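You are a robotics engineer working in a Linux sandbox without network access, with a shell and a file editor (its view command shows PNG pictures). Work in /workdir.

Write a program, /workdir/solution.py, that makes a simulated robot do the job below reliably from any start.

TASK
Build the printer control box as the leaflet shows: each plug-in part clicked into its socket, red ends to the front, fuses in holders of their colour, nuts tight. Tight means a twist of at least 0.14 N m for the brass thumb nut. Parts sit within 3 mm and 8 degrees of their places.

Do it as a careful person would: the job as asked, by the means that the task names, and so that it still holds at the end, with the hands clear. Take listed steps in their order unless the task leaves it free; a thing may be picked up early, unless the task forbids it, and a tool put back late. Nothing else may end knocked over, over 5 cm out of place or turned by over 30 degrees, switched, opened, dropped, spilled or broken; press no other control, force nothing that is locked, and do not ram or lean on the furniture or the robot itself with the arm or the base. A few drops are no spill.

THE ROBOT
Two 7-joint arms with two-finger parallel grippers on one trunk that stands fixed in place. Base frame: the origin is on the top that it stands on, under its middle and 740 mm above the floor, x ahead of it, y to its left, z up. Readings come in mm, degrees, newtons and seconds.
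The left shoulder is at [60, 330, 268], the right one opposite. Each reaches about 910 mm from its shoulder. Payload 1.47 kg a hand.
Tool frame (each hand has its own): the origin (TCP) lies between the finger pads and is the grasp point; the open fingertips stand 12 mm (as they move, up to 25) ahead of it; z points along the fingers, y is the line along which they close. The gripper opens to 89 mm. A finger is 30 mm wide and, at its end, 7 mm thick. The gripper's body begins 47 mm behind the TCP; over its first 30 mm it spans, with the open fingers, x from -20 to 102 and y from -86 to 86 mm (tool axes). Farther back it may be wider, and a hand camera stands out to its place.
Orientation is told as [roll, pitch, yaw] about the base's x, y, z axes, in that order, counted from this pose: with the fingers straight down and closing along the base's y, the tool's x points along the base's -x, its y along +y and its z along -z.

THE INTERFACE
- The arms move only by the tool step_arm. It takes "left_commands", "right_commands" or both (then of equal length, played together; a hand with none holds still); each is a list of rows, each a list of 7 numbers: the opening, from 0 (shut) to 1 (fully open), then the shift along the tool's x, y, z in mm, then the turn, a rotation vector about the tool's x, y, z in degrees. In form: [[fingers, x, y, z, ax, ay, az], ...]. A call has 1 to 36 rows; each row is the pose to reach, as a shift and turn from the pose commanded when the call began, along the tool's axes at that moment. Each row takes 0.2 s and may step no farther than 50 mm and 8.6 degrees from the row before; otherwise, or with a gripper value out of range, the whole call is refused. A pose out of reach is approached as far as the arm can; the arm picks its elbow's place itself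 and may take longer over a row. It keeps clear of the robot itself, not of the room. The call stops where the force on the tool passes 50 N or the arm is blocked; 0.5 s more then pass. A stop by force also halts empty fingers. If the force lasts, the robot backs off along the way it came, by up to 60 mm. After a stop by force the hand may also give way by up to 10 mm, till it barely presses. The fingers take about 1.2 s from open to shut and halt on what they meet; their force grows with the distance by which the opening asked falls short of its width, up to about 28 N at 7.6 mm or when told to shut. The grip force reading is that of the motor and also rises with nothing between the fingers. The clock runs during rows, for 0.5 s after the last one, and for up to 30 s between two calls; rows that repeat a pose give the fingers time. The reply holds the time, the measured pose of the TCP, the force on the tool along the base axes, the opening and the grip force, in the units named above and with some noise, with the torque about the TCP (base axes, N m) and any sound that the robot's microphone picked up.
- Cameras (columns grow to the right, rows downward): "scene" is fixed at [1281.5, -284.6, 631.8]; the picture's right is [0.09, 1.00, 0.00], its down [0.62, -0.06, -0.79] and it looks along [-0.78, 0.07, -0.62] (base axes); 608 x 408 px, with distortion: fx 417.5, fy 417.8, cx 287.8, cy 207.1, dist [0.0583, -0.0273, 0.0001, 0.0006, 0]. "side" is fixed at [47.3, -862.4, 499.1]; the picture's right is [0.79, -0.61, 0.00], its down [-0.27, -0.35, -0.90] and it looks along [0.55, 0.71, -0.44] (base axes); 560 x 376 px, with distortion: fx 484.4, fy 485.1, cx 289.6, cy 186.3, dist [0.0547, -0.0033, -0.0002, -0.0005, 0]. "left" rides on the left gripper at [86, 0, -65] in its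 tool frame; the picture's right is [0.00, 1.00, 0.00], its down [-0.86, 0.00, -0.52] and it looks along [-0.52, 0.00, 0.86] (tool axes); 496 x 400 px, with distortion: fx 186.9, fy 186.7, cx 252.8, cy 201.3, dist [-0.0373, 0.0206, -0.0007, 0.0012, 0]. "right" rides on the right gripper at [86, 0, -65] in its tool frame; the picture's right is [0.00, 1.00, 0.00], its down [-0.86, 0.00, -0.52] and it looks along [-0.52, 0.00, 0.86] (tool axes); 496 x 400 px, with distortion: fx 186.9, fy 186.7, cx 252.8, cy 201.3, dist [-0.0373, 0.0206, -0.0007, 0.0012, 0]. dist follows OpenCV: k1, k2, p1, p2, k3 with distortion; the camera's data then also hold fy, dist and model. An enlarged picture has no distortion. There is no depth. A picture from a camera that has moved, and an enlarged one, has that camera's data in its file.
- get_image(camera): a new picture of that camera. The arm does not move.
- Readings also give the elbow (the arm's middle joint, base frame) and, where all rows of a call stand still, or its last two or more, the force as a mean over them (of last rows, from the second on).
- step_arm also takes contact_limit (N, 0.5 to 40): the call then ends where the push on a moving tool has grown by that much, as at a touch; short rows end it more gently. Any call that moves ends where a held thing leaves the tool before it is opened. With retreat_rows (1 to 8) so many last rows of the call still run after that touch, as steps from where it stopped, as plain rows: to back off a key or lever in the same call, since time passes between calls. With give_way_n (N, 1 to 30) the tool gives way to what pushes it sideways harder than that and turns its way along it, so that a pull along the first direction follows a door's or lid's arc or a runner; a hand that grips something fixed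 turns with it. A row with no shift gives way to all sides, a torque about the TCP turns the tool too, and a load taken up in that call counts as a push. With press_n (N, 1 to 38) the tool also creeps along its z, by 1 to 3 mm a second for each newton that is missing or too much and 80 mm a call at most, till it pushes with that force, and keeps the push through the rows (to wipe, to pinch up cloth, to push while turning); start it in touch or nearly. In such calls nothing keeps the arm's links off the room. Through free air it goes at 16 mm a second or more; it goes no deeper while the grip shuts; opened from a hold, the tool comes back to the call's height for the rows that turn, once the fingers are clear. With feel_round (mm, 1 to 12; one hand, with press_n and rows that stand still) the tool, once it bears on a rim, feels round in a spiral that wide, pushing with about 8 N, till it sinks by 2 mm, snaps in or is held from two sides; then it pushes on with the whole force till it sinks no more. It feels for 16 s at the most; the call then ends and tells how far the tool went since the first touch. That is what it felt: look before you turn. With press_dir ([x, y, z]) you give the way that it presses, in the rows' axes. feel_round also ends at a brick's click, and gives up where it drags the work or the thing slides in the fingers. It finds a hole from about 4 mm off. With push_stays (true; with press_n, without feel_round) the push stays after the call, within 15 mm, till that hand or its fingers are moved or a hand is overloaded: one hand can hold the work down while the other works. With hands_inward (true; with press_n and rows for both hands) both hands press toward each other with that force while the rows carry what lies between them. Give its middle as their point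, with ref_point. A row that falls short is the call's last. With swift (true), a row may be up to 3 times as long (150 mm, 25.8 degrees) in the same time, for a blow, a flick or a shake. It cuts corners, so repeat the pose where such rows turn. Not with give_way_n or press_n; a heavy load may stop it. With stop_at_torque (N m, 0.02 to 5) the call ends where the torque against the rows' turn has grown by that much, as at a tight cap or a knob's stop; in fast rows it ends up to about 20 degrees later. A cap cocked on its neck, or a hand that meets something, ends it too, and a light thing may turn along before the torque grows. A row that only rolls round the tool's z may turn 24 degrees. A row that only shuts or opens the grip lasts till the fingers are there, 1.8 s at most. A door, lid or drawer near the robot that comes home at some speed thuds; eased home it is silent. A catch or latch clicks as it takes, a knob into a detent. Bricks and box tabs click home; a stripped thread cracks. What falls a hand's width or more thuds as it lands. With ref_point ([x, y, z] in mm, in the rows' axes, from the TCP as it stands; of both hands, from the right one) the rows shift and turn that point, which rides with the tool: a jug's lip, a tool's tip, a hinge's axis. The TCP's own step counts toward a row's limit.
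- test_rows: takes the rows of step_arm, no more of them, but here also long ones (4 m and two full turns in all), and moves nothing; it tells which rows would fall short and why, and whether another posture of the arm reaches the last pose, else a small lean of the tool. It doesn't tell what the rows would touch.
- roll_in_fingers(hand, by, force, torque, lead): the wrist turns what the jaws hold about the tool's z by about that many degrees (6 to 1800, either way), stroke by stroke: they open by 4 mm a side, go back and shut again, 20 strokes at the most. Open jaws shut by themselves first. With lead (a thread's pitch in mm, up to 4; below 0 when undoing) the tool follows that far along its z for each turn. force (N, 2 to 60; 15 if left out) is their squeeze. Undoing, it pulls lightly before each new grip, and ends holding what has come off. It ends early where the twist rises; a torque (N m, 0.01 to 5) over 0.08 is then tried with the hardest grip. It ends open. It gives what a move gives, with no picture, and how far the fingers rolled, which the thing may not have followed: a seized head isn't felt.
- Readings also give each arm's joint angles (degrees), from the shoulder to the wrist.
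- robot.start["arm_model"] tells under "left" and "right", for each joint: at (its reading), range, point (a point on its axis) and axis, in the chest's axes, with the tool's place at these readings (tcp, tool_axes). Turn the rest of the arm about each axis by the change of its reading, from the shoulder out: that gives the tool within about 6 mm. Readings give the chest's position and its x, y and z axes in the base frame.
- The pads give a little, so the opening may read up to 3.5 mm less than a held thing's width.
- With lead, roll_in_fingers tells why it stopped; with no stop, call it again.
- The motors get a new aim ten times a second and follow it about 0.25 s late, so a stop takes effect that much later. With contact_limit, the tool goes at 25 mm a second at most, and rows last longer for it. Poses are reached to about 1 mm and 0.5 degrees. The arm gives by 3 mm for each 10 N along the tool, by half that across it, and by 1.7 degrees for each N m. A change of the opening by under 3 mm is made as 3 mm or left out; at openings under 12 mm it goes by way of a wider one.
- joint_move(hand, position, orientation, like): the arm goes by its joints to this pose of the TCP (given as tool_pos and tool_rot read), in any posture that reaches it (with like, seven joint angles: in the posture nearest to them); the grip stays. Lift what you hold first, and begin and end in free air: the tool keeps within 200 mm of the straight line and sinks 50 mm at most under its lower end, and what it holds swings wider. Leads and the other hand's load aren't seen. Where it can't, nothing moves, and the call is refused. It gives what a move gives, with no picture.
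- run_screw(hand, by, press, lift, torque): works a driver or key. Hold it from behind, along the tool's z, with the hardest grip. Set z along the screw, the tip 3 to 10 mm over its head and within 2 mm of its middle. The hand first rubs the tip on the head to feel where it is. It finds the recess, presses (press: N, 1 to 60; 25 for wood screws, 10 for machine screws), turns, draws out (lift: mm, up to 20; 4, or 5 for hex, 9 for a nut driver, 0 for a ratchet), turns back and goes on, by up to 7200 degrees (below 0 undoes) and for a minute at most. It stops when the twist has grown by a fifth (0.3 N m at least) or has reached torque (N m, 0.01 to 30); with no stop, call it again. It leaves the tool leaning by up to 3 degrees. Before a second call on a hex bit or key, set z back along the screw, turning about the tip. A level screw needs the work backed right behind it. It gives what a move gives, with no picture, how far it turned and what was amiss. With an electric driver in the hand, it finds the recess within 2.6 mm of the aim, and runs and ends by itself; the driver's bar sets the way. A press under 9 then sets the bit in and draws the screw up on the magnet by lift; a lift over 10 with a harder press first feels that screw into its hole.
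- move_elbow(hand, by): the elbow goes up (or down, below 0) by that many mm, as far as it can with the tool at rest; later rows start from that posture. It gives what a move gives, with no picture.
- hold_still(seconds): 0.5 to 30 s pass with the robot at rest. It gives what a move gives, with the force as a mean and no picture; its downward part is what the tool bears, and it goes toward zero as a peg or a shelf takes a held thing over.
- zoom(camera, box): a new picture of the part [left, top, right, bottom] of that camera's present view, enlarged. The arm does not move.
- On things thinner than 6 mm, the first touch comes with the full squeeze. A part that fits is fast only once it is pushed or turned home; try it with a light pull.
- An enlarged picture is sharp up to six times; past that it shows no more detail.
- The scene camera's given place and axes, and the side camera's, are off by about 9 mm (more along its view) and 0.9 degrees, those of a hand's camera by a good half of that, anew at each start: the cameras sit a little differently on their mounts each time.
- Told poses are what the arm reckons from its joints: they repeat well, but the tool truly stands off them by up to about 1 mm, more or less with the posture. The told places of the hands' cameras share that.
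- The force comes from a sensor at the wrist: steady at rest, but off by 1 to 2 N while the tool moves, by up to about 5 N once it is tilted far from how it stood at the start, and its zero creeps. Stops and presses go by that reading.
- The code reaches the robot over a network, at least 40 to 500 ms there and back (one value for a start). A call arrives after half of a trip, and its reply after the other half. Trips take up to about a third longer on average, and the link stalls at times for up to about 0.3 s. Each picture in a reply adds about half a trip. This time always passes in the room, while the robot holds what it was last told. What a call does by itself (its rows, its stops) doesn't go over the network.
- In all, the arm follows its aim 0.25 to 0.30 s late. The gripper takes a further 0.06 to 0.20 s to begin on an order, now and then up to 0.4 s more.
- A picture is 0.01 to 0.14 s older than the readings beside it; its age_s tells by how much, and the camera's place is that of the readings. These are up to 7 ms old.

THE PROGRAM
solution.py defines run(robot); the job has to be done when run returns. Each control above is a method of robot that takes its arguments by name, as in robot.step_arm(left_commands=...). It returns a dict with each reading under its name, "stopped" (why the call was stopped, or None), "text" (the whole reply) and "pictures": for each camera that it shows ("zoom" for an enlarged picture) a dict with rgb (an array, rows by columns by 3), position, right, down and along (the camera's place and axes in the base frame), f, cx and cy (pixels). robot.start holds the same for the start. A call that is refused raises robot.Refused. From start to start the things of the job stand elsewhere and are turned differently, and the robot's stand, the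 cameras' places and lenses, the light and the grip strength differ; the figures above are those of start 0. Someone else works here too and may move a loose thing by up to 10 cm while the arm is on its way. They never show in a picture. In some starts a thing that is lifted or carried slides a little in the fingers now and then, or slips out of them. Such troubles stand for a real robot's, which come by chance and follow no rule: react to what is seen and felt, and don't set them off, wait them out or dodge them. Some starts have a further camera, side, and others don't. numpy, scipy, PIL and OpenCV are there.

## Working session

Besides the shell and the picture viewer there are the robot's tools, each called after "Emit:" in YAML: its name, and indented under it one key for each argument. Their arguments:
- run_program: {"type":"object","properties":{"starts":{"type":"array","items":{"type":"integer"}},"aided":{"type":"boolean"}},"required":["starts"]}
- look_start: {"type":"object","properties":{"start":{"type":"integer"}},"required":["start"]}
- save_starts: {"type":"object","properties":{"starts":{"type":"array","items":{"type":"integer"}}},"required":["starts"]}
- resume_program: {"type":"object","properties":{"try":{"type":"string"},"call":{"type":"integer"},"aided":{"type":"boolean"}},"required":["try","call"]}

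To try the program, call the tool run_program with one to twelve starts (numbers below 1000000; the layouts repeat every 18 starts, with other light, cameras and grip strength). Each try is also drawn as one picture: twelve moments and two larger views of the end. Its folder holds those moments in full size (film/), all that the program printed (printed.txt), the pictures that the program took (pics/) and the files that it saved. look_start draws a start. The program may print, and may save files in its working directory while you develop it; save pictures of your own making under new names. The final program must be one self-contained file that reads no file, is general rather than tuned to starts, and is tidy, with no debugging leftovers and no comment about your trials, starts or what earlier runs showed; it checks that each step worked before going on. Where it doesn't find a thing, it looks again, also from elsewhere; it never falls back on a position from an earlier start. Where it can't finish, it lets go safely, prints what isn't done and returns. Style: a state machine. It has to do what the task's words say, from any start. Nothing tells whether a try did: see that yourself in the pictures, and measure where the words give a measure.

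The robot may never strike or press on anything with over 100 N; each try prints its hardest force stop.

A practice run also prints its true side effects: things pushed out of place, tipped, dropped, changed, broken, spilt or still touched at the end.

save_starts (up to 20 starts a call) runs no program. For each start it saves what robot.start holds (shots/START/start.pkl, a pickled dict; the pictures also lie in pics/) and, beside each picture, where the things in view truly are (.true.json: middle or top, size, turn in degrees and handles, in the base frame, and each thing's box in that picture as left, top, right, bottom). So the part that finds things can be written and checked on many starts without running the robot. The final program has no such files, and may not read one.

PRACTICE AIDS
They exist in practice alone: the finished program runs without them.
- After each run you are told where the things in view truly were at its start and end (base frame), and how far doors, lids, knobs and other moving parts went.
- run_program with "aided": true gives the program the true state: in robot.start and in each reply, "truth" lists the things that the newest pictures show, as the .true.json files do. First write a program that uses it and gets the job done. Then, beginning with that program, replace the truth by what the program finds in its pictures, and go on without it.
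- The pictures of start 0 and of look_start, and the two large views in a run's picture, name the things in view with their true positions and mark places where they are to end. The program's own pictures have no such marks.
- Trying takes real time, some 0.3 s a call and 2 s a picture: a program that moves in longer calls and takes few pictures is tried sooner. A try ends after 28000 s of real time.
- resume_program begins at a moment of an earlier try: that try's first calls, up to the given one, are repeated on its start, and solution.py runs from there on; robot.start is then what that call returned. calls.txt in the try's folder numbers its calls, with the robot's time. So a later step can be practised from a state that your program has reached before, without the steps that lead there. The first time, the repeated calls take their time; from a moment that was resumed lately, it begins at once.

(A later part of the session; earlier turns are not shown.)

```bash
mkdir -p /workdir/dev && cd /workdir && cat > solution.py <<'EOF'
import numpy as np, pickle, time
from scipy.spatial.transform import Rotation as Rot
def run(robot):
    s=robot.start
    print([k for k in s.keys()])
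    print(s.get('truth'))
    print([m for m in dir(robot) if not m.startswith('_')])
    for cam,box in [('scene',[290,0,540,165]),('scene',[290,0,400,75]),('scene',[380,0,490,75]),('scene',[440,20,550,95]),('scene',[280,50,390,125]),('scene',[380,60,500,160]),('left',[200,100,300,180]),('left',[200,100,240,180]),('left',[0,0,496,400])]:
        r=robot.zoom(camera=cam,box=box)
        p=r['pictures']
        print({c:{a:(b if a!='rgb' else b.shape) for a,b in q.items()} for c,q in p.items()})
        print(r['text'], r.keys())
    print(r.get('truth'))
EOF
```

```text
(no output)
```

Emit:
run_program:
  starts: [1]
  aided: true

```text
start 1: the program ran to its end; ended at 4 s after 9 calls; force stops 0; side effects: none; picture: runs/002_start1/film.png
truly, at the start (base frame, mm): green mainboard middle [346.0, -116.0, 31.0], turned -9.0 degrees; cable grommet middle [500.0, -79.0, 23.0], turned 46.0 degrees; cable grommet middle [478.0, -157.0, 23.0], turned -45.0 degrees; control box lid middle [790.0, -185.0, 33.0], turned -9.0 degrees; stepper driver middle [206.0, -291.0, 19.0], turned 141.0 degrees; stepper driver middle [176.0, -181.0, 19.0], turned -94.0 degrees; stepper driver middle [129.0, -215.0, 7.0], turned 81.0 degrees; stepper driver middle [346.0, -217.0, 23.0], turned -9.0 degrees; stepper driver middle [408.0, -234.0, 19.0], turned -31.0 degrees; terminal block middle [204.0, -96.0, 18.0], turned -16.0 degrees; terminal block middle [414.0, -340.0, 18.0], turned -105.0 degrees; terminal block middle [339.0, -316.0, 18.0], turned 163.0 degrees; red fuse middle [577.0, -340.0, 15.0], turned 42.0 degrees; yellow fuse middle [705.0, -344.0, 22.0], turned -9.0 degrees; wifi module middle [856.0, -474.0, 9.0], turned 56.0 degrees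; blue relay middle [808.0, -411.0, 19.0], turned -71.0 degrees
truly, at the end (base frame, mm): green mainboard middle [346.0, -116.0, 31.0], turned -9.0 degrees; cable grommet middle [500.0, -79.0, 23.0], turned 46.0 degrees; cable grommet middle [478.0, -157.0, 23.0], turned -45.0 degrees; control box lid middle [790.0, -185.0, 33.0], turned -9.0 degrees; stepper driver middle [206.0, -291.0, 19.0], turned 141.0 degrees; stepper driver middle [176.0, -181.0, 19.0], turned -94.0 degrees; stepper driver middle [129.0, -215.0, 7.0], turned 81.0 degrees; stepper driver middle [346.0, -217.0, 23.0], turned -9.0 degrees; stepper driver middle [408.0, -234.0, 19.0], turned -31.0 degrees; terminal block middle [204.0, -96.0, 18.0], turned -16.0 degrees; terminal block middle [414.0, -340.0, 18.0], turned -105.0 degrees; terminal block middle [339.0, -316.0, 18.0], turned 163.0 degrees; red fuse middle [577.0, -340.0, 15.0], turned 42.0 degrees; yellow fuse middle [705.0, -344.0, 22.0], turned -9.0 degrees; wifi module middle [856.0, -474.0, 9.0], turned 56.0 degrees; blue relay middle [808.0, -411.0, 19.0], turned -71.0 degrees
0.0011, -0.8564]), 'f': 181.2, 'cx': 250.5, 'cy': 197.8, 'age_s': 0.029, 'rgb': (394, 496, 3)}}
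0.97 times; it has an f, cx and cy of its own dict_keys(['stopped', 'text', '0.97 times; it has an f, cx and cy of its own', 'truth', 'pictures'])
[{'name': 'green mainboard', 'centre': [346.0, -116.0, 31.0], 'size': [136.0, 92.0, 22.0], 'yaw': -9.0, 'tilt': 0, 'foot_top_z': [20.0, 42.0]}, {'name': 'cable grommet', 'centre': [500.0, -79.0, 23.0], 'size': [12.0, 24.0, 22.0], 'yaw': 46.0, 'tilt': 0, 'foot_top_z': [12.0, 34.0]}, {'name': 'cable grommet', 'centre': [478.0, -157.0, 23.0], 'size': [12.0, 24.0, 22.0], 'yaw': -45.0, 'tilt': 0, 'foot_top_z': [12.0, 34.0]}, {'name': 'control box lid', 'centre': [790.0, -185.0, 33.0], 'size': [180.0, 110.0, 43.0], 'yaw': -9.0, 'tilt': 0, 'foot_top_z': [12.0, 55.0]}, {'name': 'stepper driver', 'centre': [206.0, -291.0, 19.0], 'size': [15.0, 22.0, 22.0], 'yaw': 141.0, 'tilt': 95, 'foot_top_z': [11.0, 28.0]}, {'name': 'stepper driver', 'centre': [176.0, -181.0, 19.0], 'size': [15.0, 22.0, 22.0], 'yaw': -94.0, 'tilt': 95, 'foot_top_z': [11.0, 28.0]}, {'name': 'stepper driver', 'centre': [129.0, -215.0, 7.0], 'size': [15.0, 22.0, 22.0], 'yaw': 81.0, 'tilt': 95, 'foot_top_z': [-1.0, 16.0]}, {'name': 'stepper driver', 'centre': [346.0, -217.0, 23.0], 'size': [15.0, 22.0, 22.0], 'yaw': -9.0, 'tilt': 0, 'foot_top_z': [12.0, 34.0]}, {'name': 'stepper driver', 'centre': [408.0, -234.0, 19.0], 'size': [15.0, 22.0, 22.0], 'yaw': -31.0, 'tilt': 95, 'foot_top_z': [11.0, 28.0]}, {'name': 'terminal block', 'centre': [204.0, -96.0, 18.0], 'size': [15.0, 12.0, 21.0], 'yaw': -16.0, 'tilt': 92, 'foot_top_z': [11.0, 25.0]}, {'name': 'terminal block', 'centre': [414.0, -340.0, 18.0], 'size': [15.0, 12.0, 21.0], 'yaw': -105.0, 'tilt': 92, 'foot_top_z': [11.0, 25.0]}, {'name': 'terminal block', 'centre': [339.0, -316.0, 18.0], 'size': [15.0, 12.0, 21.0], 'yaw':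 163.0, 'tilt': 92, 'foot_top_z': [11.0, 25.0]}, {'name': 'red fuse', 'centre': [577.0, -340.0, 15.0], 'size': [5.0, 19.0, 20.0], 'yaw': 42.0, 'tilt': 90, 'foot_top_z': [12.0, 17.0]}, {'name': 'yellow fuse', 'centre': [705.0, -344.0, 22.0], 'size': [5.0, 19.0, 20.0], 'yaw': -9.0, 'tilt': 0, 'foot_top_z': [12.0, 32.0]}, {'name': 'wifi module', 'centre': [856.0, -474.0, 9.0], 'size': [25.0, 16.0, 18.0], 'yaw': 56.0, 'tilt': 180, 'foot_top_z': [0.0, 17.0]}, {'name': 'blue relay', 'centre': [808.0, -411.0, 19.0], 'size': [19.0, 15.0, 22.0], 'yaw': -71.0, 'tilt': 90, 'foot_top_z': [12.0, 27.0]}]
```

```bash
cd /workdir && ls -R runs/002_start1; cut -c1-900 runs/002_start1/printed.txt; cat runs/002_start1/calls.txt
```

```text
runs/002_start1:
calls.txt
film
film.png
pics
printed.txt
solution.py

runs/002_start1/film:
00_0s.png
01_0s.png
02_0s.png
03_0s.png
04_0s.png
05_0s.png
06_4s.png
07_4s.png
08_4s.png
09_4s.png
10_4s.png
11_4s.png

runs/002_start1/pics:
000_left.json
000_left.png
000_right.json
000_right.png
000_scene.json
000_scene.png
000_side.json
000_side.png
001_zoom.json
001_zoom.png
002_zoom.json
002_zoom.png
003_zoom.json
003_zoom.png
004_zoom.json
004_zoom.png
005_zoom.json
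005_zoom.png
006_zoom.json
006_zoom.png
007_zoom.json
007_zoom.png
008_zoom.json
008_zoom.png
009_zoom.json
009_zoom.png
['stopped', 'text', 'time_s', 'left_tool_pos', 'left_tool_rot', 'left_contact_force', 'left_torque', 'left_grip_width', 'left_grasp_force', 'left_joint angles', 'left_elbow', 'right_tool_pos', 'right_tool_rot', 'right_contact_force', 'right_torque', 'right_grip_width', 'right_grasp_force', 'right_joint angles', 'right_elbow', 'chest position', 'chest axes', 'truth', 'pictures', 'arm_model']
[{'name': 'green mainboard', 'centre': [346.0, -116.0, 31.0], 'size': [136.0, 92.0, 22.0], 'yaw': -9.0, 'tilt': 0, 'foot_top_z': [20.0, 42.0]}, {'name': 'cable grommet', 'centre': [500.0, -79.0, 23.0], 'size': [12.0, 24.0, 22.0], 'yaw': 46.0, 'tilt': 0, 'foot_top_z': [12.0, 34.0]}, {'name': 'cable grommet', 'centre': [478.0, -157.0, 23.0], 'size': [12.0, 24.0, 22.0], 'yaw': -45.0, 'tilt': 0, 'foot_top_z': [12.0, 34.0]}, {'name': 'control box lid', 'centre': [790.0, -185.0, 33.0], 'size': [180.0, 110.0, 43.0], 'yaw': -9.0, 'tilt': 0, 'foot_top_z': [12.0, 55.0]}, {'name': 'stepper driver', 'centre': [206.0, -291.0, 19.0], 'size': [15.0, 22.0, 22.0], 'yaw': 141.0, 'tilt': 95, 'foot_top_z': [11.0, 28.0]}, {'name': 'stepper driver', 'centre': [176.0, -181.0, 19.0], 'size': [15.0, 22.0, 22.0], 'yaw': -94.0, 'tilt': 95, 'foot_top_z': [11.0, 28.0]}, {'name': 'stepper driver', 'centre': [129.0, -
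['Refused', 'start']
{'zoom': {'position': array([ 571.8, -610. , 1015. ]), 'right': array([0.9351, 0.3544, 0.    ]), 'down': array([ 0.3353, -0.8847, -0.3239]), 'along': array([-0.1148,  0.3028, -0.9461]), 'f': 1226.2, 'cx': -5.5, 'cy': 508.9, 'age_s': 0.12, 'rgb': (410, 608, 3)}}
2.47 times; it has an f, cx and cy of its own dict_keys(['stopped', 'text', '2.47 times; it has an f, cx and cy of its own', 'truth', 'pictures'])
{'zoom': {'position': array([ 571.8, -610. , 1015. ]), 'right': array([0.9351, 0.3544, 0.    ]), 'down': array([ 0.3353, -0.8847, -0.3239]), 'along': array([-0.1148,  0.3028, -0.9461]), 'f': 2750.9, 'cx': -10.2, 'cy': 1135.1, 'age_s': 0.105, 'rgb': (410, 608, 3)}}
5.53 times; it has an f, cx and cy of its own dict_keys(['stopped', 'text', '5.53 times; it has an f, cx and cy of its own', 'truth', 'pictures'])
{'zoom': {'position': array([ 571.8, -610. , 1015. ]), 'right': array([0.9351, 0.3544, 0.    ]), 'down': array([ 0.3353, -0.8847, -0.3239]), 'along': array([-0.1148,  0.3028, -0.9461]), 'f': 2738.5, 'cx': -496.7, 'cy': 1127.7, 'age_s': 0.099, 'rgb': (410, 608, 3)}}
5.51 times; it has an f, cx and cy of its own dict_keys(['stopped', 'text', '5.51 times; it has an f, cx and cy of its own', 'truth', 'pictures'])
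{'zoom': {'position': array([ 571.8, -610. , 1015. ]), 'right': array([0.9351, 0.3544, 0.    ]), 'down': array([ 0.3353, -0.8847, -0.3239]), 'along': array([-0.1148,  0.3028, -0.9461]), 'f': 2732.4, 'cx': -817.5, 'cy': 1015.2, 'age_s': 0.084, 'rgb': (410, 608, 3)}}
5.49 times; it has an f, cx and cy of its own dict_keys(['stopped', 'text', '5.49 times; it has an f, cx and cy of its own', 'truth', 'pictures'])
{'zoom': {'position': array([ 571.8, -610. , 1015. ]), 'right': array([0.9351, 0.3544, 0.    ]), 'down': array([ 0.3353, -0.8847, -0.3239]), 'along': array([-0.1148,  0.3028, -0.9461]), 'f': 2735.4, 'cx': 45.4, 'cy': 859.0, 'age_s': 0.068, 'rgb': (410, 608, 3)}}
5.50 times; it has an f, cx and cy of its own dict_keys(['stopped', 'text', '5.50 times; it has an f, cx and cy of its own', 'truth', 'pictures'])
{'zoom': {'position': array([ 571.8, -610. , 1015. ]), 'right': array([0.9351, 0.3544, 0.    ]), 'down': array([ 0.3353, -0.8847, -0.3239]), 'along': array([-0.1148,  0.3028, -0.9461]), 'f': 2047.6, 'cx': -316.8, 'cy': 601.4, 'age_s': 0.119, 'rgb': (410, 608, 3)}}
4.12 times; it has an f, cx and cy of its own dict_keys(['stopped', 'text', '4.12 times; it has an f, cx and cy of its own', 'truth', 'pictures'])
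{'zoom': {'position': array([376.4, -26.8, 400.2]), 'right': array([4.0e-04, 1.0e+00, 1.5e-03]), 'down': array([ 0.8564, -0.0011,  0.5163]), 'along': array([ 0.5163,  0.0011, -0.8564]), 'f': 907.6, 'cx': 262.4, 'cy': 497.6, 'age_s': 0.05, 'rgb': (394, 496, 3)}}
4.86 times; it has an f, cx and cy of its own dict_keys(['stopped', 'text', '4.86 times; it has an f, cx and cy of its own', 'truth', 'pictures'])
{'zoom': {'position': array([376.4, -26.8, 400.2]), 'right': array([4.0e-04, 1.0e+00, 1.4e-03]), 'down': array([ 0.8564, -0.001 ,  0.5163]), 'along': array([ 0.5163,  0.0011, -0.8564]), 'f': 908.5, 'cx': 409.2, 'cy': 498.0, 'age_s': 0.045, 'rgb': (394, 496, 3)}}
4.86 times; it has an f, cx and cy of its own dict_keys(['stopped', 'text', '4.86 times; it has an f, cx and cy of its own', 'truth', 'pictures'])
{'zoom': {'position': array([376.4, -26.8, 400.2]), 'right': array([4.0e-04, 1.0e+00, 1.5e-03]), 'down': array([ 0.8564, -0.001 ,  0.5163]), 'along': array([ 0.5163,  0.0011, -0.8564]), 'f': 181.2, 'cx': 250.5, 'cy': 197.8, 'age_s': 0.029, 'rgb': (394, 496, 3)}}
0.97 times; it has an f, cx and cy of its own dict_keys(['stopped', 'text', '0.97 times; it has an f, cx and cy of its own', 'truth', 'pictures'])
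[{'name': 'green mainboard', 'centre': [346.0, -116.0, 31.0], 'size': [136.0, 92.0, 22.0], 'yaw': -9.0, 'tilt': 0, 'foot_top_z': [20.0, 42.0]}, {'name': 'cable grommet', 'centre': [500.0, -79.0, 23.0], 'size': [12.0, 24.0, 22.0], 'yaw': 46.0, 'tilt': 0, 'foot_top_z': [12.0, 34.0]}, {'name': 'cable grommet', 'centre': [478.0, -157.0, 23.0], 'size': [12.0, 24.0, 22.0], 'yaw': -45.0, 'tilt': 0, 'foot_top_z': [12.0, 34.0]}, {'name': 'control box lid', 'centre': [790.0, -185.0, 33.0], 'size': [180.0, 110.0, 43.0], 'yaw': -9.0, 'tilt': 0, 'foot_top_z': [12.0, 55.0]}, {'name': 'stepper driver', 'centre': [206.0, -291.0, 19.0], 'size': [15.0, 22.0, 22.0], 'yaw': 141.0, 'tilt': 95, 'foot_top_z': [11.0, 28.0]}, {'name': 'stepper driver', 'centre': [176.0, -181.0, 19.0], 'size': [15.0, 22.0, 22.0], 'yaw': -94.0, 'tilt': 95, 'foot_top_z': [11.0, 28.0]}, {'name': 'stepper driver', 'centre': [129.0, -
1 0.2 s zoom
2 0.6 s zoom
3 1.1 s zoom
4 1.5 s zoom
5 2.0 s zoom
6 2.4 s zoom
7 2.9 s zoom
8 3.4 s zoom
9 3.8 s zoom
```

```bash
cd /workdir && cat > dev/mont.py <<'EOF'
import sys
from PIL import Image
def mont(files,out,cols=2,scale=1.0):
    ims=[Image.open(f).convert('RGB') if isinstance(f,str) else Image.fromarray(f) for f in files]
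    if scale!=1: ims=[i.resize((int(i.width*scale),int(i.height*scale)),Image.LANCZOS) for i in ims]
    w=max(i.width for i in ims);h=max(i.height for i in ims)
    rows=(len(ims)+cols-1)//cols
    W=Image.new('RGB',(w*min(cols,len(ims)),h*rows))
    for k,i in enumerate(ims): W.paste(i,((k%cols)*w,(k//cols)*h))
    W.save(out)
if __name__=='__main__':
    mont(sys.argv[4:],sys.argv[1],int(sys.argv[2]),float(sys.argv[3]))
EOF
python3 dev/mont.py pics/a.png 2 1.2 runs/002_start1/pics/00[1-6]_zoom.png
```

```text
(no output)
```

View /workdir/pics/a.png

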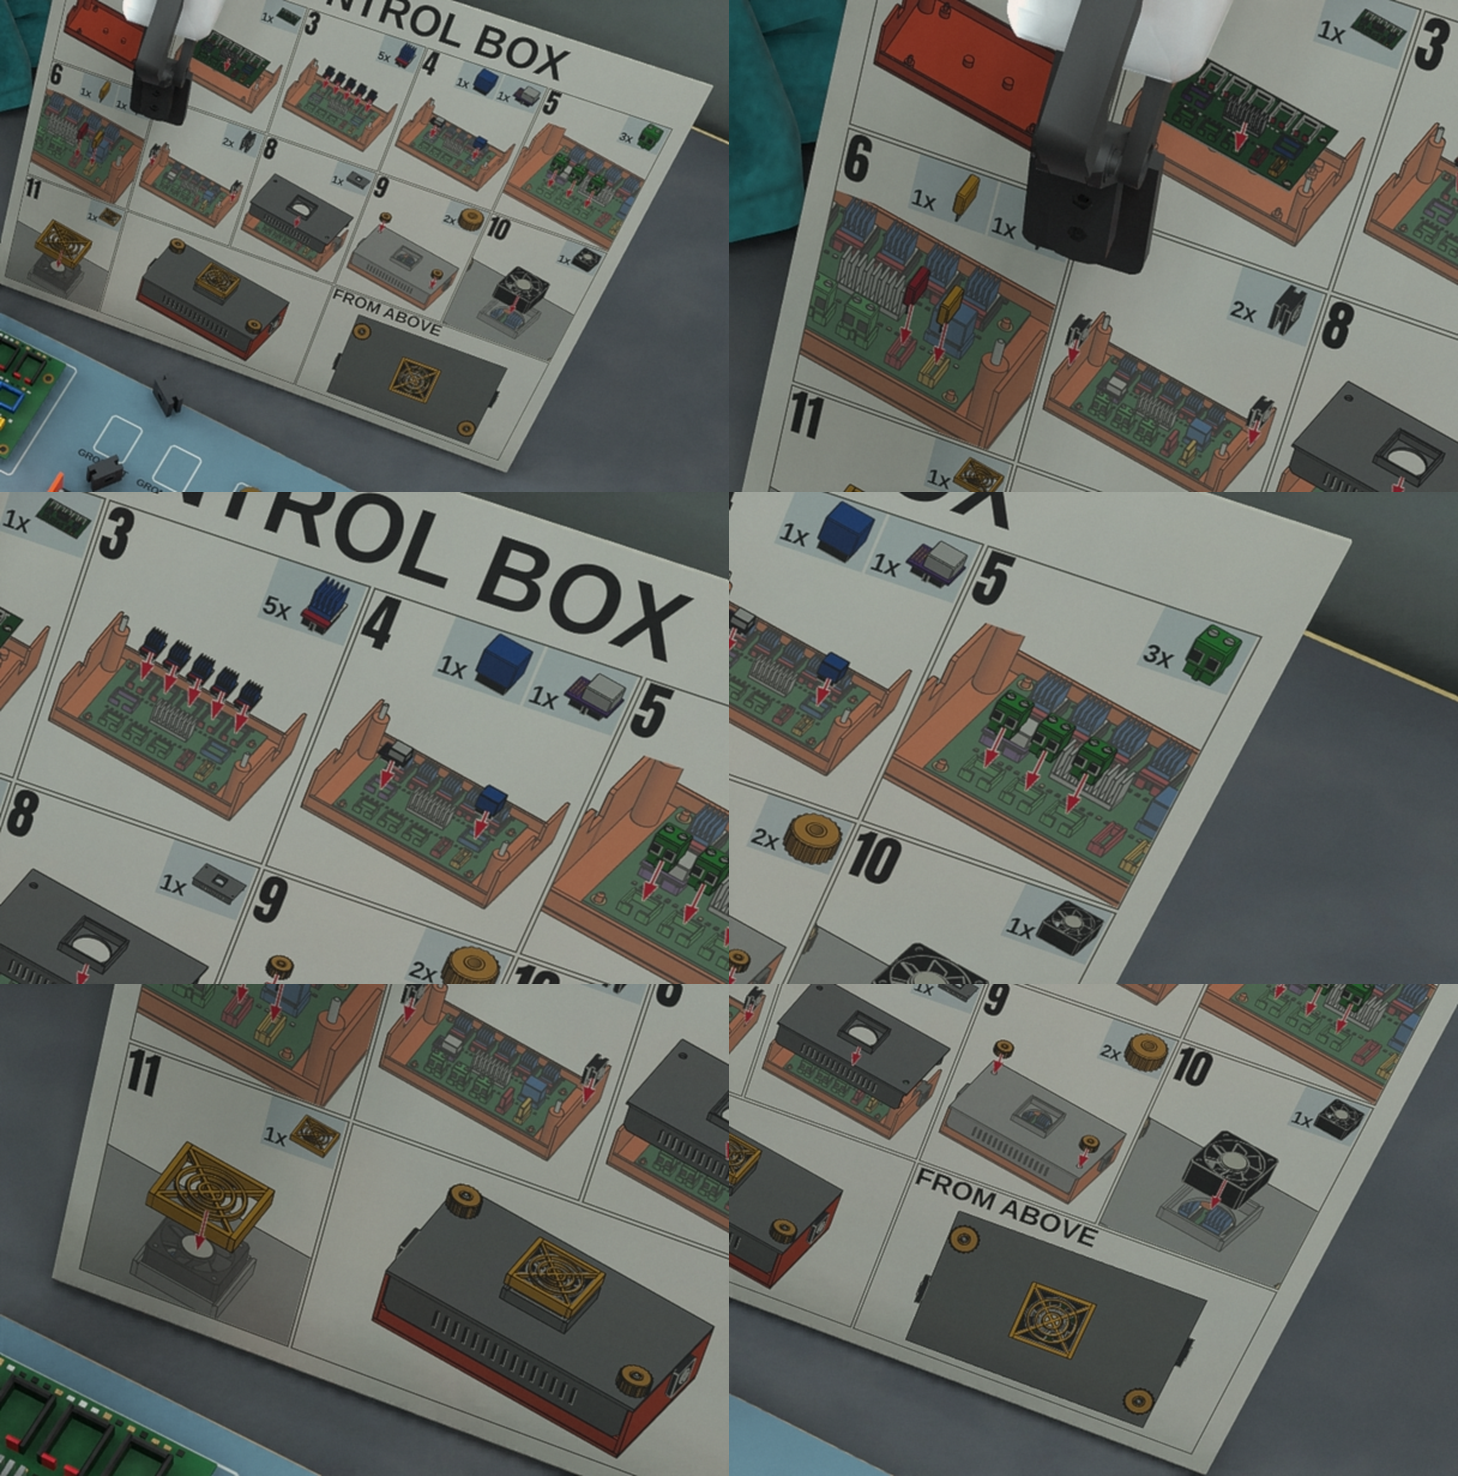

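```bash
cd /workdir && cat > dev/xlib.py <<'EOF'
import numpy as np, pickle, time, cv2
from scipy.spatial.transform import Rotation as Rot
R0=np.diag([-1.,1,-1])
def rpy2R(a): return Rot.from_euler('xyz',a,degrees=True).as_matrix()@R0
def R2rpy(R): return Rot.from_matrix(R@R0.T).as_euler('xyz',degrees=True)
class X:
    def __init__(s,robot):
        s.r=robot; s.last=dict(robot.start); s.g={'left':1.,'right':1.}; s.log=[]
    def pose(s,h): return np.array(s.last[h+'_tool_pos']),rpy2R(s.last[h+'_tool_rot'])
    def call(s,name,**k):
        t=time.time(); r=getattr(s.r,name)(**k); dt=time.time()-t
        s.last.update(r); s.dt=dt; return r
    def move(s,h,p,R,g=None,v=45,w=8,**k):
        if g is not None: s.g[h]=g
        p0,Ra=s.pose(h); d=Ra.T@(np.array(p)-p0); rv=Rot.from_matrix(Ra.T@R).as_rotvec(degrees=True)
        n=int(max(1,np.ceil(np.linalg.norm(d)/v),np.ceil(np.linalg.norm(rv)/w)))
        rows=[[s.g[h],*map(float,d*i/n),*map(float,rv*i/n)] for i in range(1,n+1)]
        return s.call('step_arm',**{h+'_commands':rows},**k)
    def cam(s,h):
        p,R=s.pose(h)
        return p+R@np.array([86,0,-65.]),R@np.array([[0,1,0],[-.856,0,-.517],[-.517,0,.856]]).T
    def zoom(s,h,pt,half,tag=''):
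        c,C=s.cam(h); q=C.T@(np.array(pt)-c); P=s.r.start['pictures'][h]
        u=P['cx']+P['f']*q[0]/q[2]; v=P['cy']+P['f']*q[1]/q[2]; w=max(41.4,P['f']*half/q[2])
        box=[max(0,u-w),max(0,v-w*.8),min(496,u+w),min(400,v+w*.8)]
        r=s.call('zoom',camera=h,box=[int(round(b)) for b in box])
        d=dict(r['pictures']['zoom']); d['tool']=s.pose(h); d['tag']=tag; d['hand']=h; d['truth']=r.get('truth'); d['q']=s.last[h+'_joint angles']; d['w']=s.last[h+'_grip_width']
        s.log.append(d); return d
    def view(s,h,pt,dist,yaw,lean,half,tag=''):
        "camera looks at pt; lean = optical axis from vertical, toward heading yaw"
        R=rpy2R([0,31.1-lean,yaw]); al=R@np.array([-.517,0,.856])
        p=np.array(pt)-al*dist-R@np.array([86,0,-65.])
        r=s.move(h,p,R); 
        print(tag,'dt',round(s.dt,2),'t',r['time_s'],r['stopped'],np.round(s.pose(h)[0]-p,1),list(r['pictures']))
        return s.zoom(h,pt,half,tag)
    def save(s,n): pickle.dump(s.log,open(n,'wb'))
EOF
cat dev/xlib.py > solution.py; cat >> solution.py <<'EOF'
def run(robot):
    x=X(robot); h='right'
    r=x.move(h,[400,-250,280],R0); print(r['text']); print(r.keys(), type(r['pictures']))
    for yaw,lean in [(0,0),(90,0),(90,35),(0,35),(-60,35),(150,35)]:
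        x.view(h,[332,-96,25],230,yaw,lean,90,'board')
        if lean==0 and yaw==90:
            for dx in (-35,35):
                for dy in (-22,22): x.zoom(h,[332+dx,-96+dy,25],40,'boardz')
    for yaw,lean in [(90,0),(90,35),(0,35),(-60,35)]:
        x.view(h,[525,-200,25],260,yaw,lean,125,'box')
    x.save('log1.pkl')
EOF
```

```text
(no output)
```

Emit:
run_program:
  starts: [0]
  aided: true

```text
start 0: the program ran to its end; ended at 30 s after 25 calls; force stops 0; side effects: none; picture: runs/003_start0/film.png
truly, at the start (base frame, mm): green mainboard middle [332.0, -96.0, 31.0], turned -2.0 degrees; cable grommet middle [464.0, -117.0, 23.0], turned 2.0 degrees; cable grommet middle [496.0, -316.0, 23.0], turned 134.0 degrees; control box lid middle [782.0, -116.0, 33.0], turned -2.0 degrees; stepper driver middle [198.0, -90.0, 19.0], turned 69.0 degrees; stepper driver middle [262.0, -249.0, 19.0], turned 11.0 degrees; stepper driver middle [260.0, -345.0, 7.0], turned 137.0 degrees; stepper driver middle [562.0, -306.0, 19.0], turned 90.0 degrees; stepper driver middle [390.0, -199.0, 23.0], turned -2.0 degrees; terminal block middle [175.0, -200.0, 18.0], turned -14.0 degrees; terminal block middle [353.0, -320.0, 18.0], turned -44.0 degrees; terminal block middle [360.0, -201.0, 18.0], turned 61.0 degrees; red fuse middle [665.0, -281.0, 22.0], turned -2.0 degrees; yellow fuse middle [715.0, -283.0, 22.0], turned -2.0 degrees; wifi module middle [748.0, -332.0, 21.0], turned 45.0 degrees; blue relay middle [914.0, -277.0, 9.0], turned -97.0 degrees
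truly, at the end (base frame, mm): green mainboard middle [332.0, -96.0, 31.0], turned -2.0 degrees; cable grommet middle [464.0, -117.0, 23.0], turned 2.0 degrees; cable grommet middle [496.0, -316.0, 23.0], turned 134.0 degrees; control box lid middle [782.0, -116.0, 33.0], turned -2.0 degrees; stepper driver middle [198.0, -90.0, 19.0], turned 69.0 degrees; stepper driver middle [262.0, -249.0, 19.0], turned 11.0 degrees; stepper driver middle [260.0, -345.0, 7.0], turned 137.0 degrees; stepper driver middle [562.0, -306.0, 19.0], turned 90.0 degrees; stepper driver middle [390.0, -199.0, 23.0], turned -2.0 degrees; terminal block middle [175.0, -200.0, 18.0], turned -14.0 degrees; terminal block middle [353.0, -320.0, 18.0], turned -44.0 degrees; terminal block middle [360.0, -201.0, 18.0], turned 61.0 degrees; red fuse middle [665.0, -281.0, 22.0], turned -2.0 degrees; yellow fuse middle [715.0, -283.0, 22.0], turned -2.0 degrees; wifi module middle [748.0, -332.0, 21.0], turned 45.0 degrees; blue relay middle [914.0, -277.0, 9.0], turned -97.0 degrees
time_s: 1.8
left_tool_pos: [462.6, -19.7, 277.7]
left_tool_rot: [0.0, 0.0, 0.0]
left_contact_force: [-0.1, 0.1, 0.1]
left_torque: [-0.01, -0.02, 0.0]
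left_grip_width: 88.8
left_grasp_force: 0.1
left_joint angles: [33.6, 10.9, 8.2, 95.4, -1.6, 73.7, -137.9]
left_elbow: [145.2, 265.0, 545.9]
right_tool_pos: [399.7, -249.6, 279.9]
right_tool_rot: [-0.1, -0.1, 0.0]
right_contact_force: [-0.1, 0.2, 0.0]
right_torque: [-0.03, -0.02, 0.0]
right_grip_width: 88.8
right_grasp_force: 0.2
right_joint angles: [-46.8, -40.1, 46.1, 131.0, 28.0, 80.4, 166.7]
right_elbow: [-22.9, -186.9, 515.9]
right joints allow a turn about the tool's z of: [50.0, -360.0]
chest position: [-0.2, 0.0, 268.1]
chest axes: [[1.0, 0.0, 0.0], [0.0, 1.0, 0.0], [0.0, 0.0, 1.0]]
dict_keys(['stopped', 'text', 'time_s', 'left_tool_pos', 'left_tool_rot', 'left_contact_force', 'left_torque', 'left_grip_width', 'left_grasp_force', 'left_joint angles', 'left_elbow', 'right_tool_pos', 'right_tool_rot', 'right_contact_force', 'right_torque', 'right_grip_width', 'right_grasp_force', 'right_joint angles', 'right_elbow', "right joints allow a turn about the tool's z of", 'chest position', 'chest axes', 'truth', 'pictures']) <class 'dict'>
board dt 1.36 t 3.7 None [  8.3 -45.9  37.4] []
board dt 0.95 t 5.5 None [ 48.  -86.2  37.9] []
board dt 1.19 t 10.3 None [47.8 -4.5 38.2] []
board dt 1.54 t 13.0 None [ 7.2 -3.8  2.4] []
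board dt 1.1 t 15.0 None [-13.7 -39.9   2.2] []
board dt 3.49 t 20.8 None [ 0.2 -0.1  0.3] []
box dt 1.49 t 23.4 None [-105.4   28.8  -21.4] []
box dt 1.3 t 25.4 None [-105.4  127.6  -15.3] []
box dt 1.48 t 27.3 None [-46.4  68.6 -15.3] []
box dt 1.44 t 29.2 None [-75.9  17.5 -15.4] []
```

View /workdir/runs/003_start0/film.png

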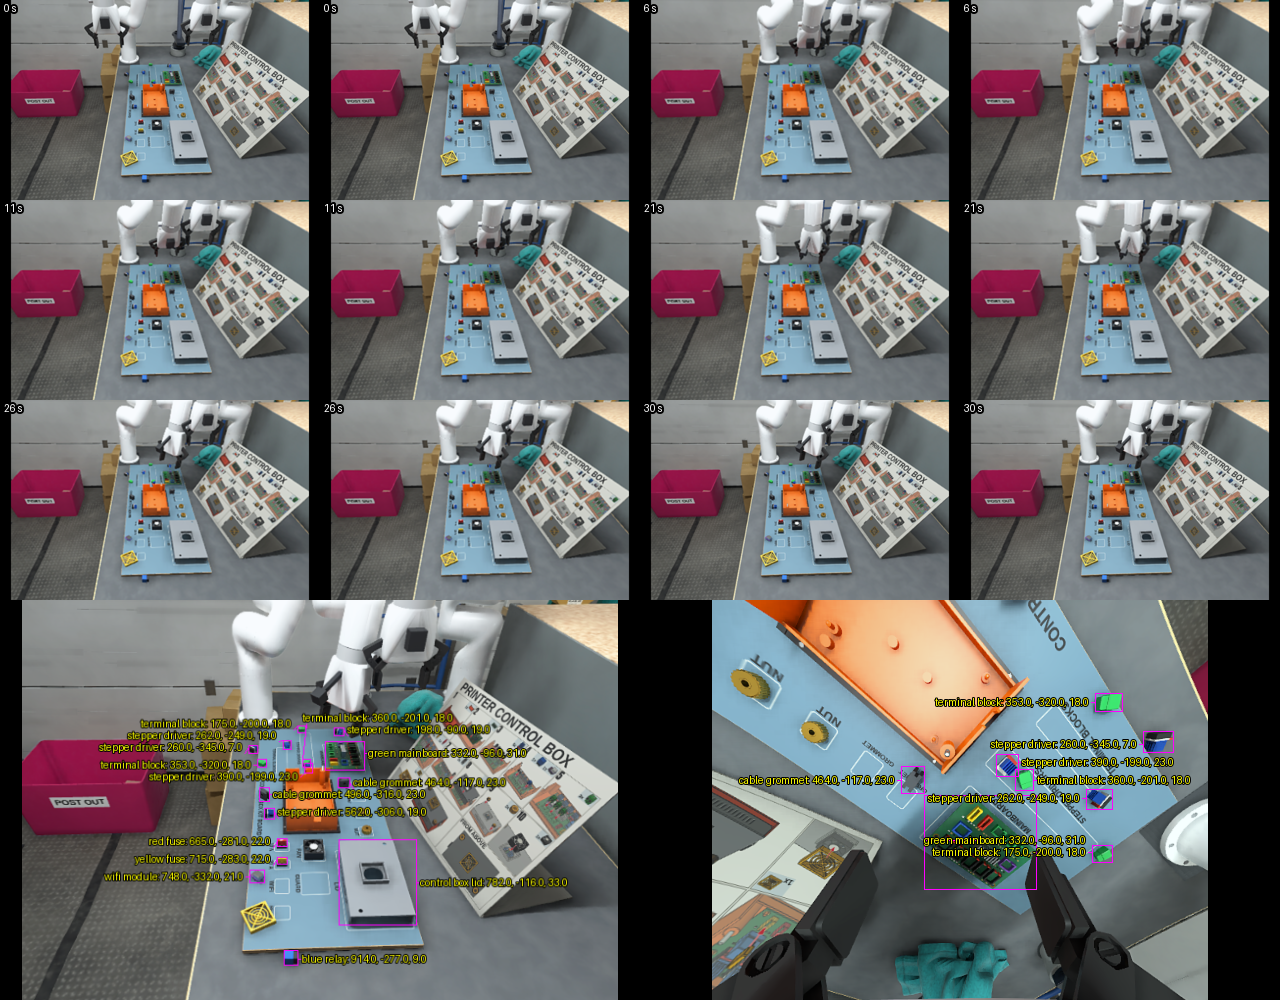

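```bash
cd /workdir && cat dev/xlib.py > solution.py; cat >> solution.py <<'EOF'
def run(robot):
    x=X(robot); h='right'
    r=x.move('left',[400,-20,380],R0); r=x.move('left',[330,290,400],R0); print(r['text'])
    r=x.move(h,[400,-250,280],R0)
    for yaw,lean in [(0,0),(90,0),(90,40),(0,40),(-45,40),(180,40)]:
        x.view(h,[332,-96,25],210,yaw,lean,85,'board')
        if yaw==90:
            for dx in (-35,35):
                for dy in (-22,22): x.zoom(h,[332+dx,-96+dy,25],40,'boardz')
    for yaw,lean in [(90,0),(90,40),(0,40),(-45,30)]:
        x.view(h,[525,-210,25],260,yaw,lean,125,'box')
    x.save('log1.pkl')
EOF
```

```text
(no output)
```

Emit:
run_program:
  starts: [0]
  aided: true

```text
start 0: the program ran to its end; ended at 50 s after 31 calls; force stops 0; side effects: none; picture: runs/004_start0/film.png
truly, at the start (base frame, mm): green mainboard middle [332.0, -96.0, 31.0], turned -2.0 degrees; cable grommet middle [464.0, -117.0, 23.0], turned 2.0 degrees; cable grommet middle [496.0, -316.0, 23.0], turned 134.0 degrees; control box lid middle [782.0, -116.0, 33.0], turned -2.0 degrees; stepper driver middle [198.0, -90.0, 19.0], turned 69.0 degrees; stepper driver middle [262.0, -249.0, 19.0], turned 11.0 degrees; stepper driver middle [260.0, -345.0, 7.0], turned 137.0 degrees; stepper driver middle [562.0, -306.0, 19.0], turned 90.0 degrees; stepper driver middle [390.0, -199.0, 23.0], turned -2.0 degrees; terminal block middle [175.0, -200.0, 18.0], turned -14.0 degrees; terminal block middle [353.0, -320.0, 18.0], turned -44.0 degrees; terminal block middle [360.0, -201.0, 18.0], turned 61.0 degrees; red fuse middle [665.0, -281.0, 22.0], turned -2.0 degrees; yellow fuse middle [715.0, -283.0, 22.0], turned -2.0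 degrees; wifi module middle [748.0, -332.0, 21.0], turned 45.0 degrees; blue relay middle [914.0, -277.0, 9.0], turned -97.0 degrees
truly, at the end (base frame, mm): green mainboard middle [332.0, -96.0, 31.0], turned -2.0 degrees; cable grommet middle [464.0, -117.0, 23.0], turned 2.0 degrees; cable grommet middle [496.0, -316.0, 23.0], turned 134.0 degrees; control box lid middle [782.0, -116.0, 33.0], turned -2.0 degrees; stepper driver middle [198.0, -90.0, 19.0], turned 69.0 degrees; stepper driver middle [262.0, -249.0, 19.0], turned 11.0 degrees; stepper driver middle [260.0, -345.0, 7.0], turned 137.0 degrees; stepper driver middle [562.0, -306.0, 19.0], turned 90.0 degrees; stepper driver middle [390.0, -199.0, 23.0], turned -2.0 degrees; terminal block middle [175.0, -200.0, 18.0], turned -14.0 degrees; terminal block middle [353.0, -320.0, 18.0], turned -44.0 degrees; terminal block middle [360.0, -201.0, 18.0], turned 61.0 degrees; red fuse middle [665.0, -281.0, 22.0], turned -2.0 degrees; yellow fuse middle [715.0, -283.0, 22.0], turned -2.0 degrees; wifi module middle [748.0, -332.0, 21.0], turned 45.0 degrees; blue relay middle [914.0, -277.0, 9.0], turned -97.0 degrees
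time_s: 4.9
left_tool_pos: [330.3, 289.7, 400.6]
left_tool_rot: [0.0, 0.0, 0.0]
left_contact_force: [0.0, 0.1, -0.3]
left_torque: [0.0, 0.0, 0.0]
left_grip_width: 88.8
left_grasp_force: 0.0
left_joint angles: [25.2, -38.0, -10.0, 120.8, -6.2, 96.7, -163.4]
left_elbow: [-63.0, 398.1, 531.1]
right_tool_pos: [456.4, -394.6, 272.9]
right_tool_rot: [0.0, -0.1, 0.0]
right_contact_force: [0.0, -0.1, 0.4]
right_torque: [0.01, 0.0, 0.0]
right_grip_width: 88.8
right_grasp_force: 0.1
right_joint angles: [-61.2, -21.7, 45.2, 124.2, 16.0, 72.0, 156.9]
right_elbow: [57.0, -246.8, 554.0]
left joints allow a turn about the tool's z of: [100.0, -360.0]
chest position: [-0.2, 0.0, 268.1]
chest axes: [[1.0, 0.0, 0.0], [0.0, 1.0, 0.0], [0.0, 0.0, 1.0]]
board dt 1.5 t 9.6 None [-0.7 -0.3 -0.7] []
board dt 2.84 t 14.6 None [-0.9  0.8  0.5] []
board dt 1.59 t 20.5 None [ 0.4 -0.4 -0.4] []
board dt 2.41 t 27.4 None [ 1.4 -0.8 -0.6] []
board dt 0.81 t 29.2 None [-10.4 -29.   -0.3] []
board dt 3.56 t 35.5 None [ 0.   0.6 -0.1] []
box dt 2.4 t 39.8 None [-0.7 -0.9 -0. ] []
box dt 1.34 t 42.6 None [-0.4 -0.6  1.1] []
box dt 2.17 t 46.6 None [ 0.1  0.8 -0.9] []
box dt 1.5 t 49.5 None [-12.7 -10.4  -3.9] []
```

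```bash
cd /workdir && ls runs/004_start0 runs/004_start0/pics | grep -v json | tr '\n' ' '; python3 -c "
import pickle,sys
sys.path.insert(0,'dev')
from mont import mont
L=pickle.load(open('runs/004_start0/log1.pkl','rb'))
print(len(L))
mont([L[i]['rgb'] for i in (1,6,11,13)],'pics/a.png',2,1.6)
mont([L[i]['rgb'] for i in (14,15,16,17)],'pics/b.png',2,1.5)
"
```

```text
runs/004_start0: calls.txt film film.png log1.pkl pics printed.txt solution.py  runs/004_start0/pics: 000_left.png 000_right.png 000_scene.png 000_side.png 006_zoom.png 009_zoom.png 010_zoom.png 011_zoom.png 012_zoom.png 013_zoom.png 016_zoom.png 017_zoom.png 018_zoom.png 019_zoom.png 020_zoom.png 023_zoom.png 025_zoom.png 028_zoom.png 030_zoom.png 033_zoom.png 035_zoom.png 038_zoom.png 18
```

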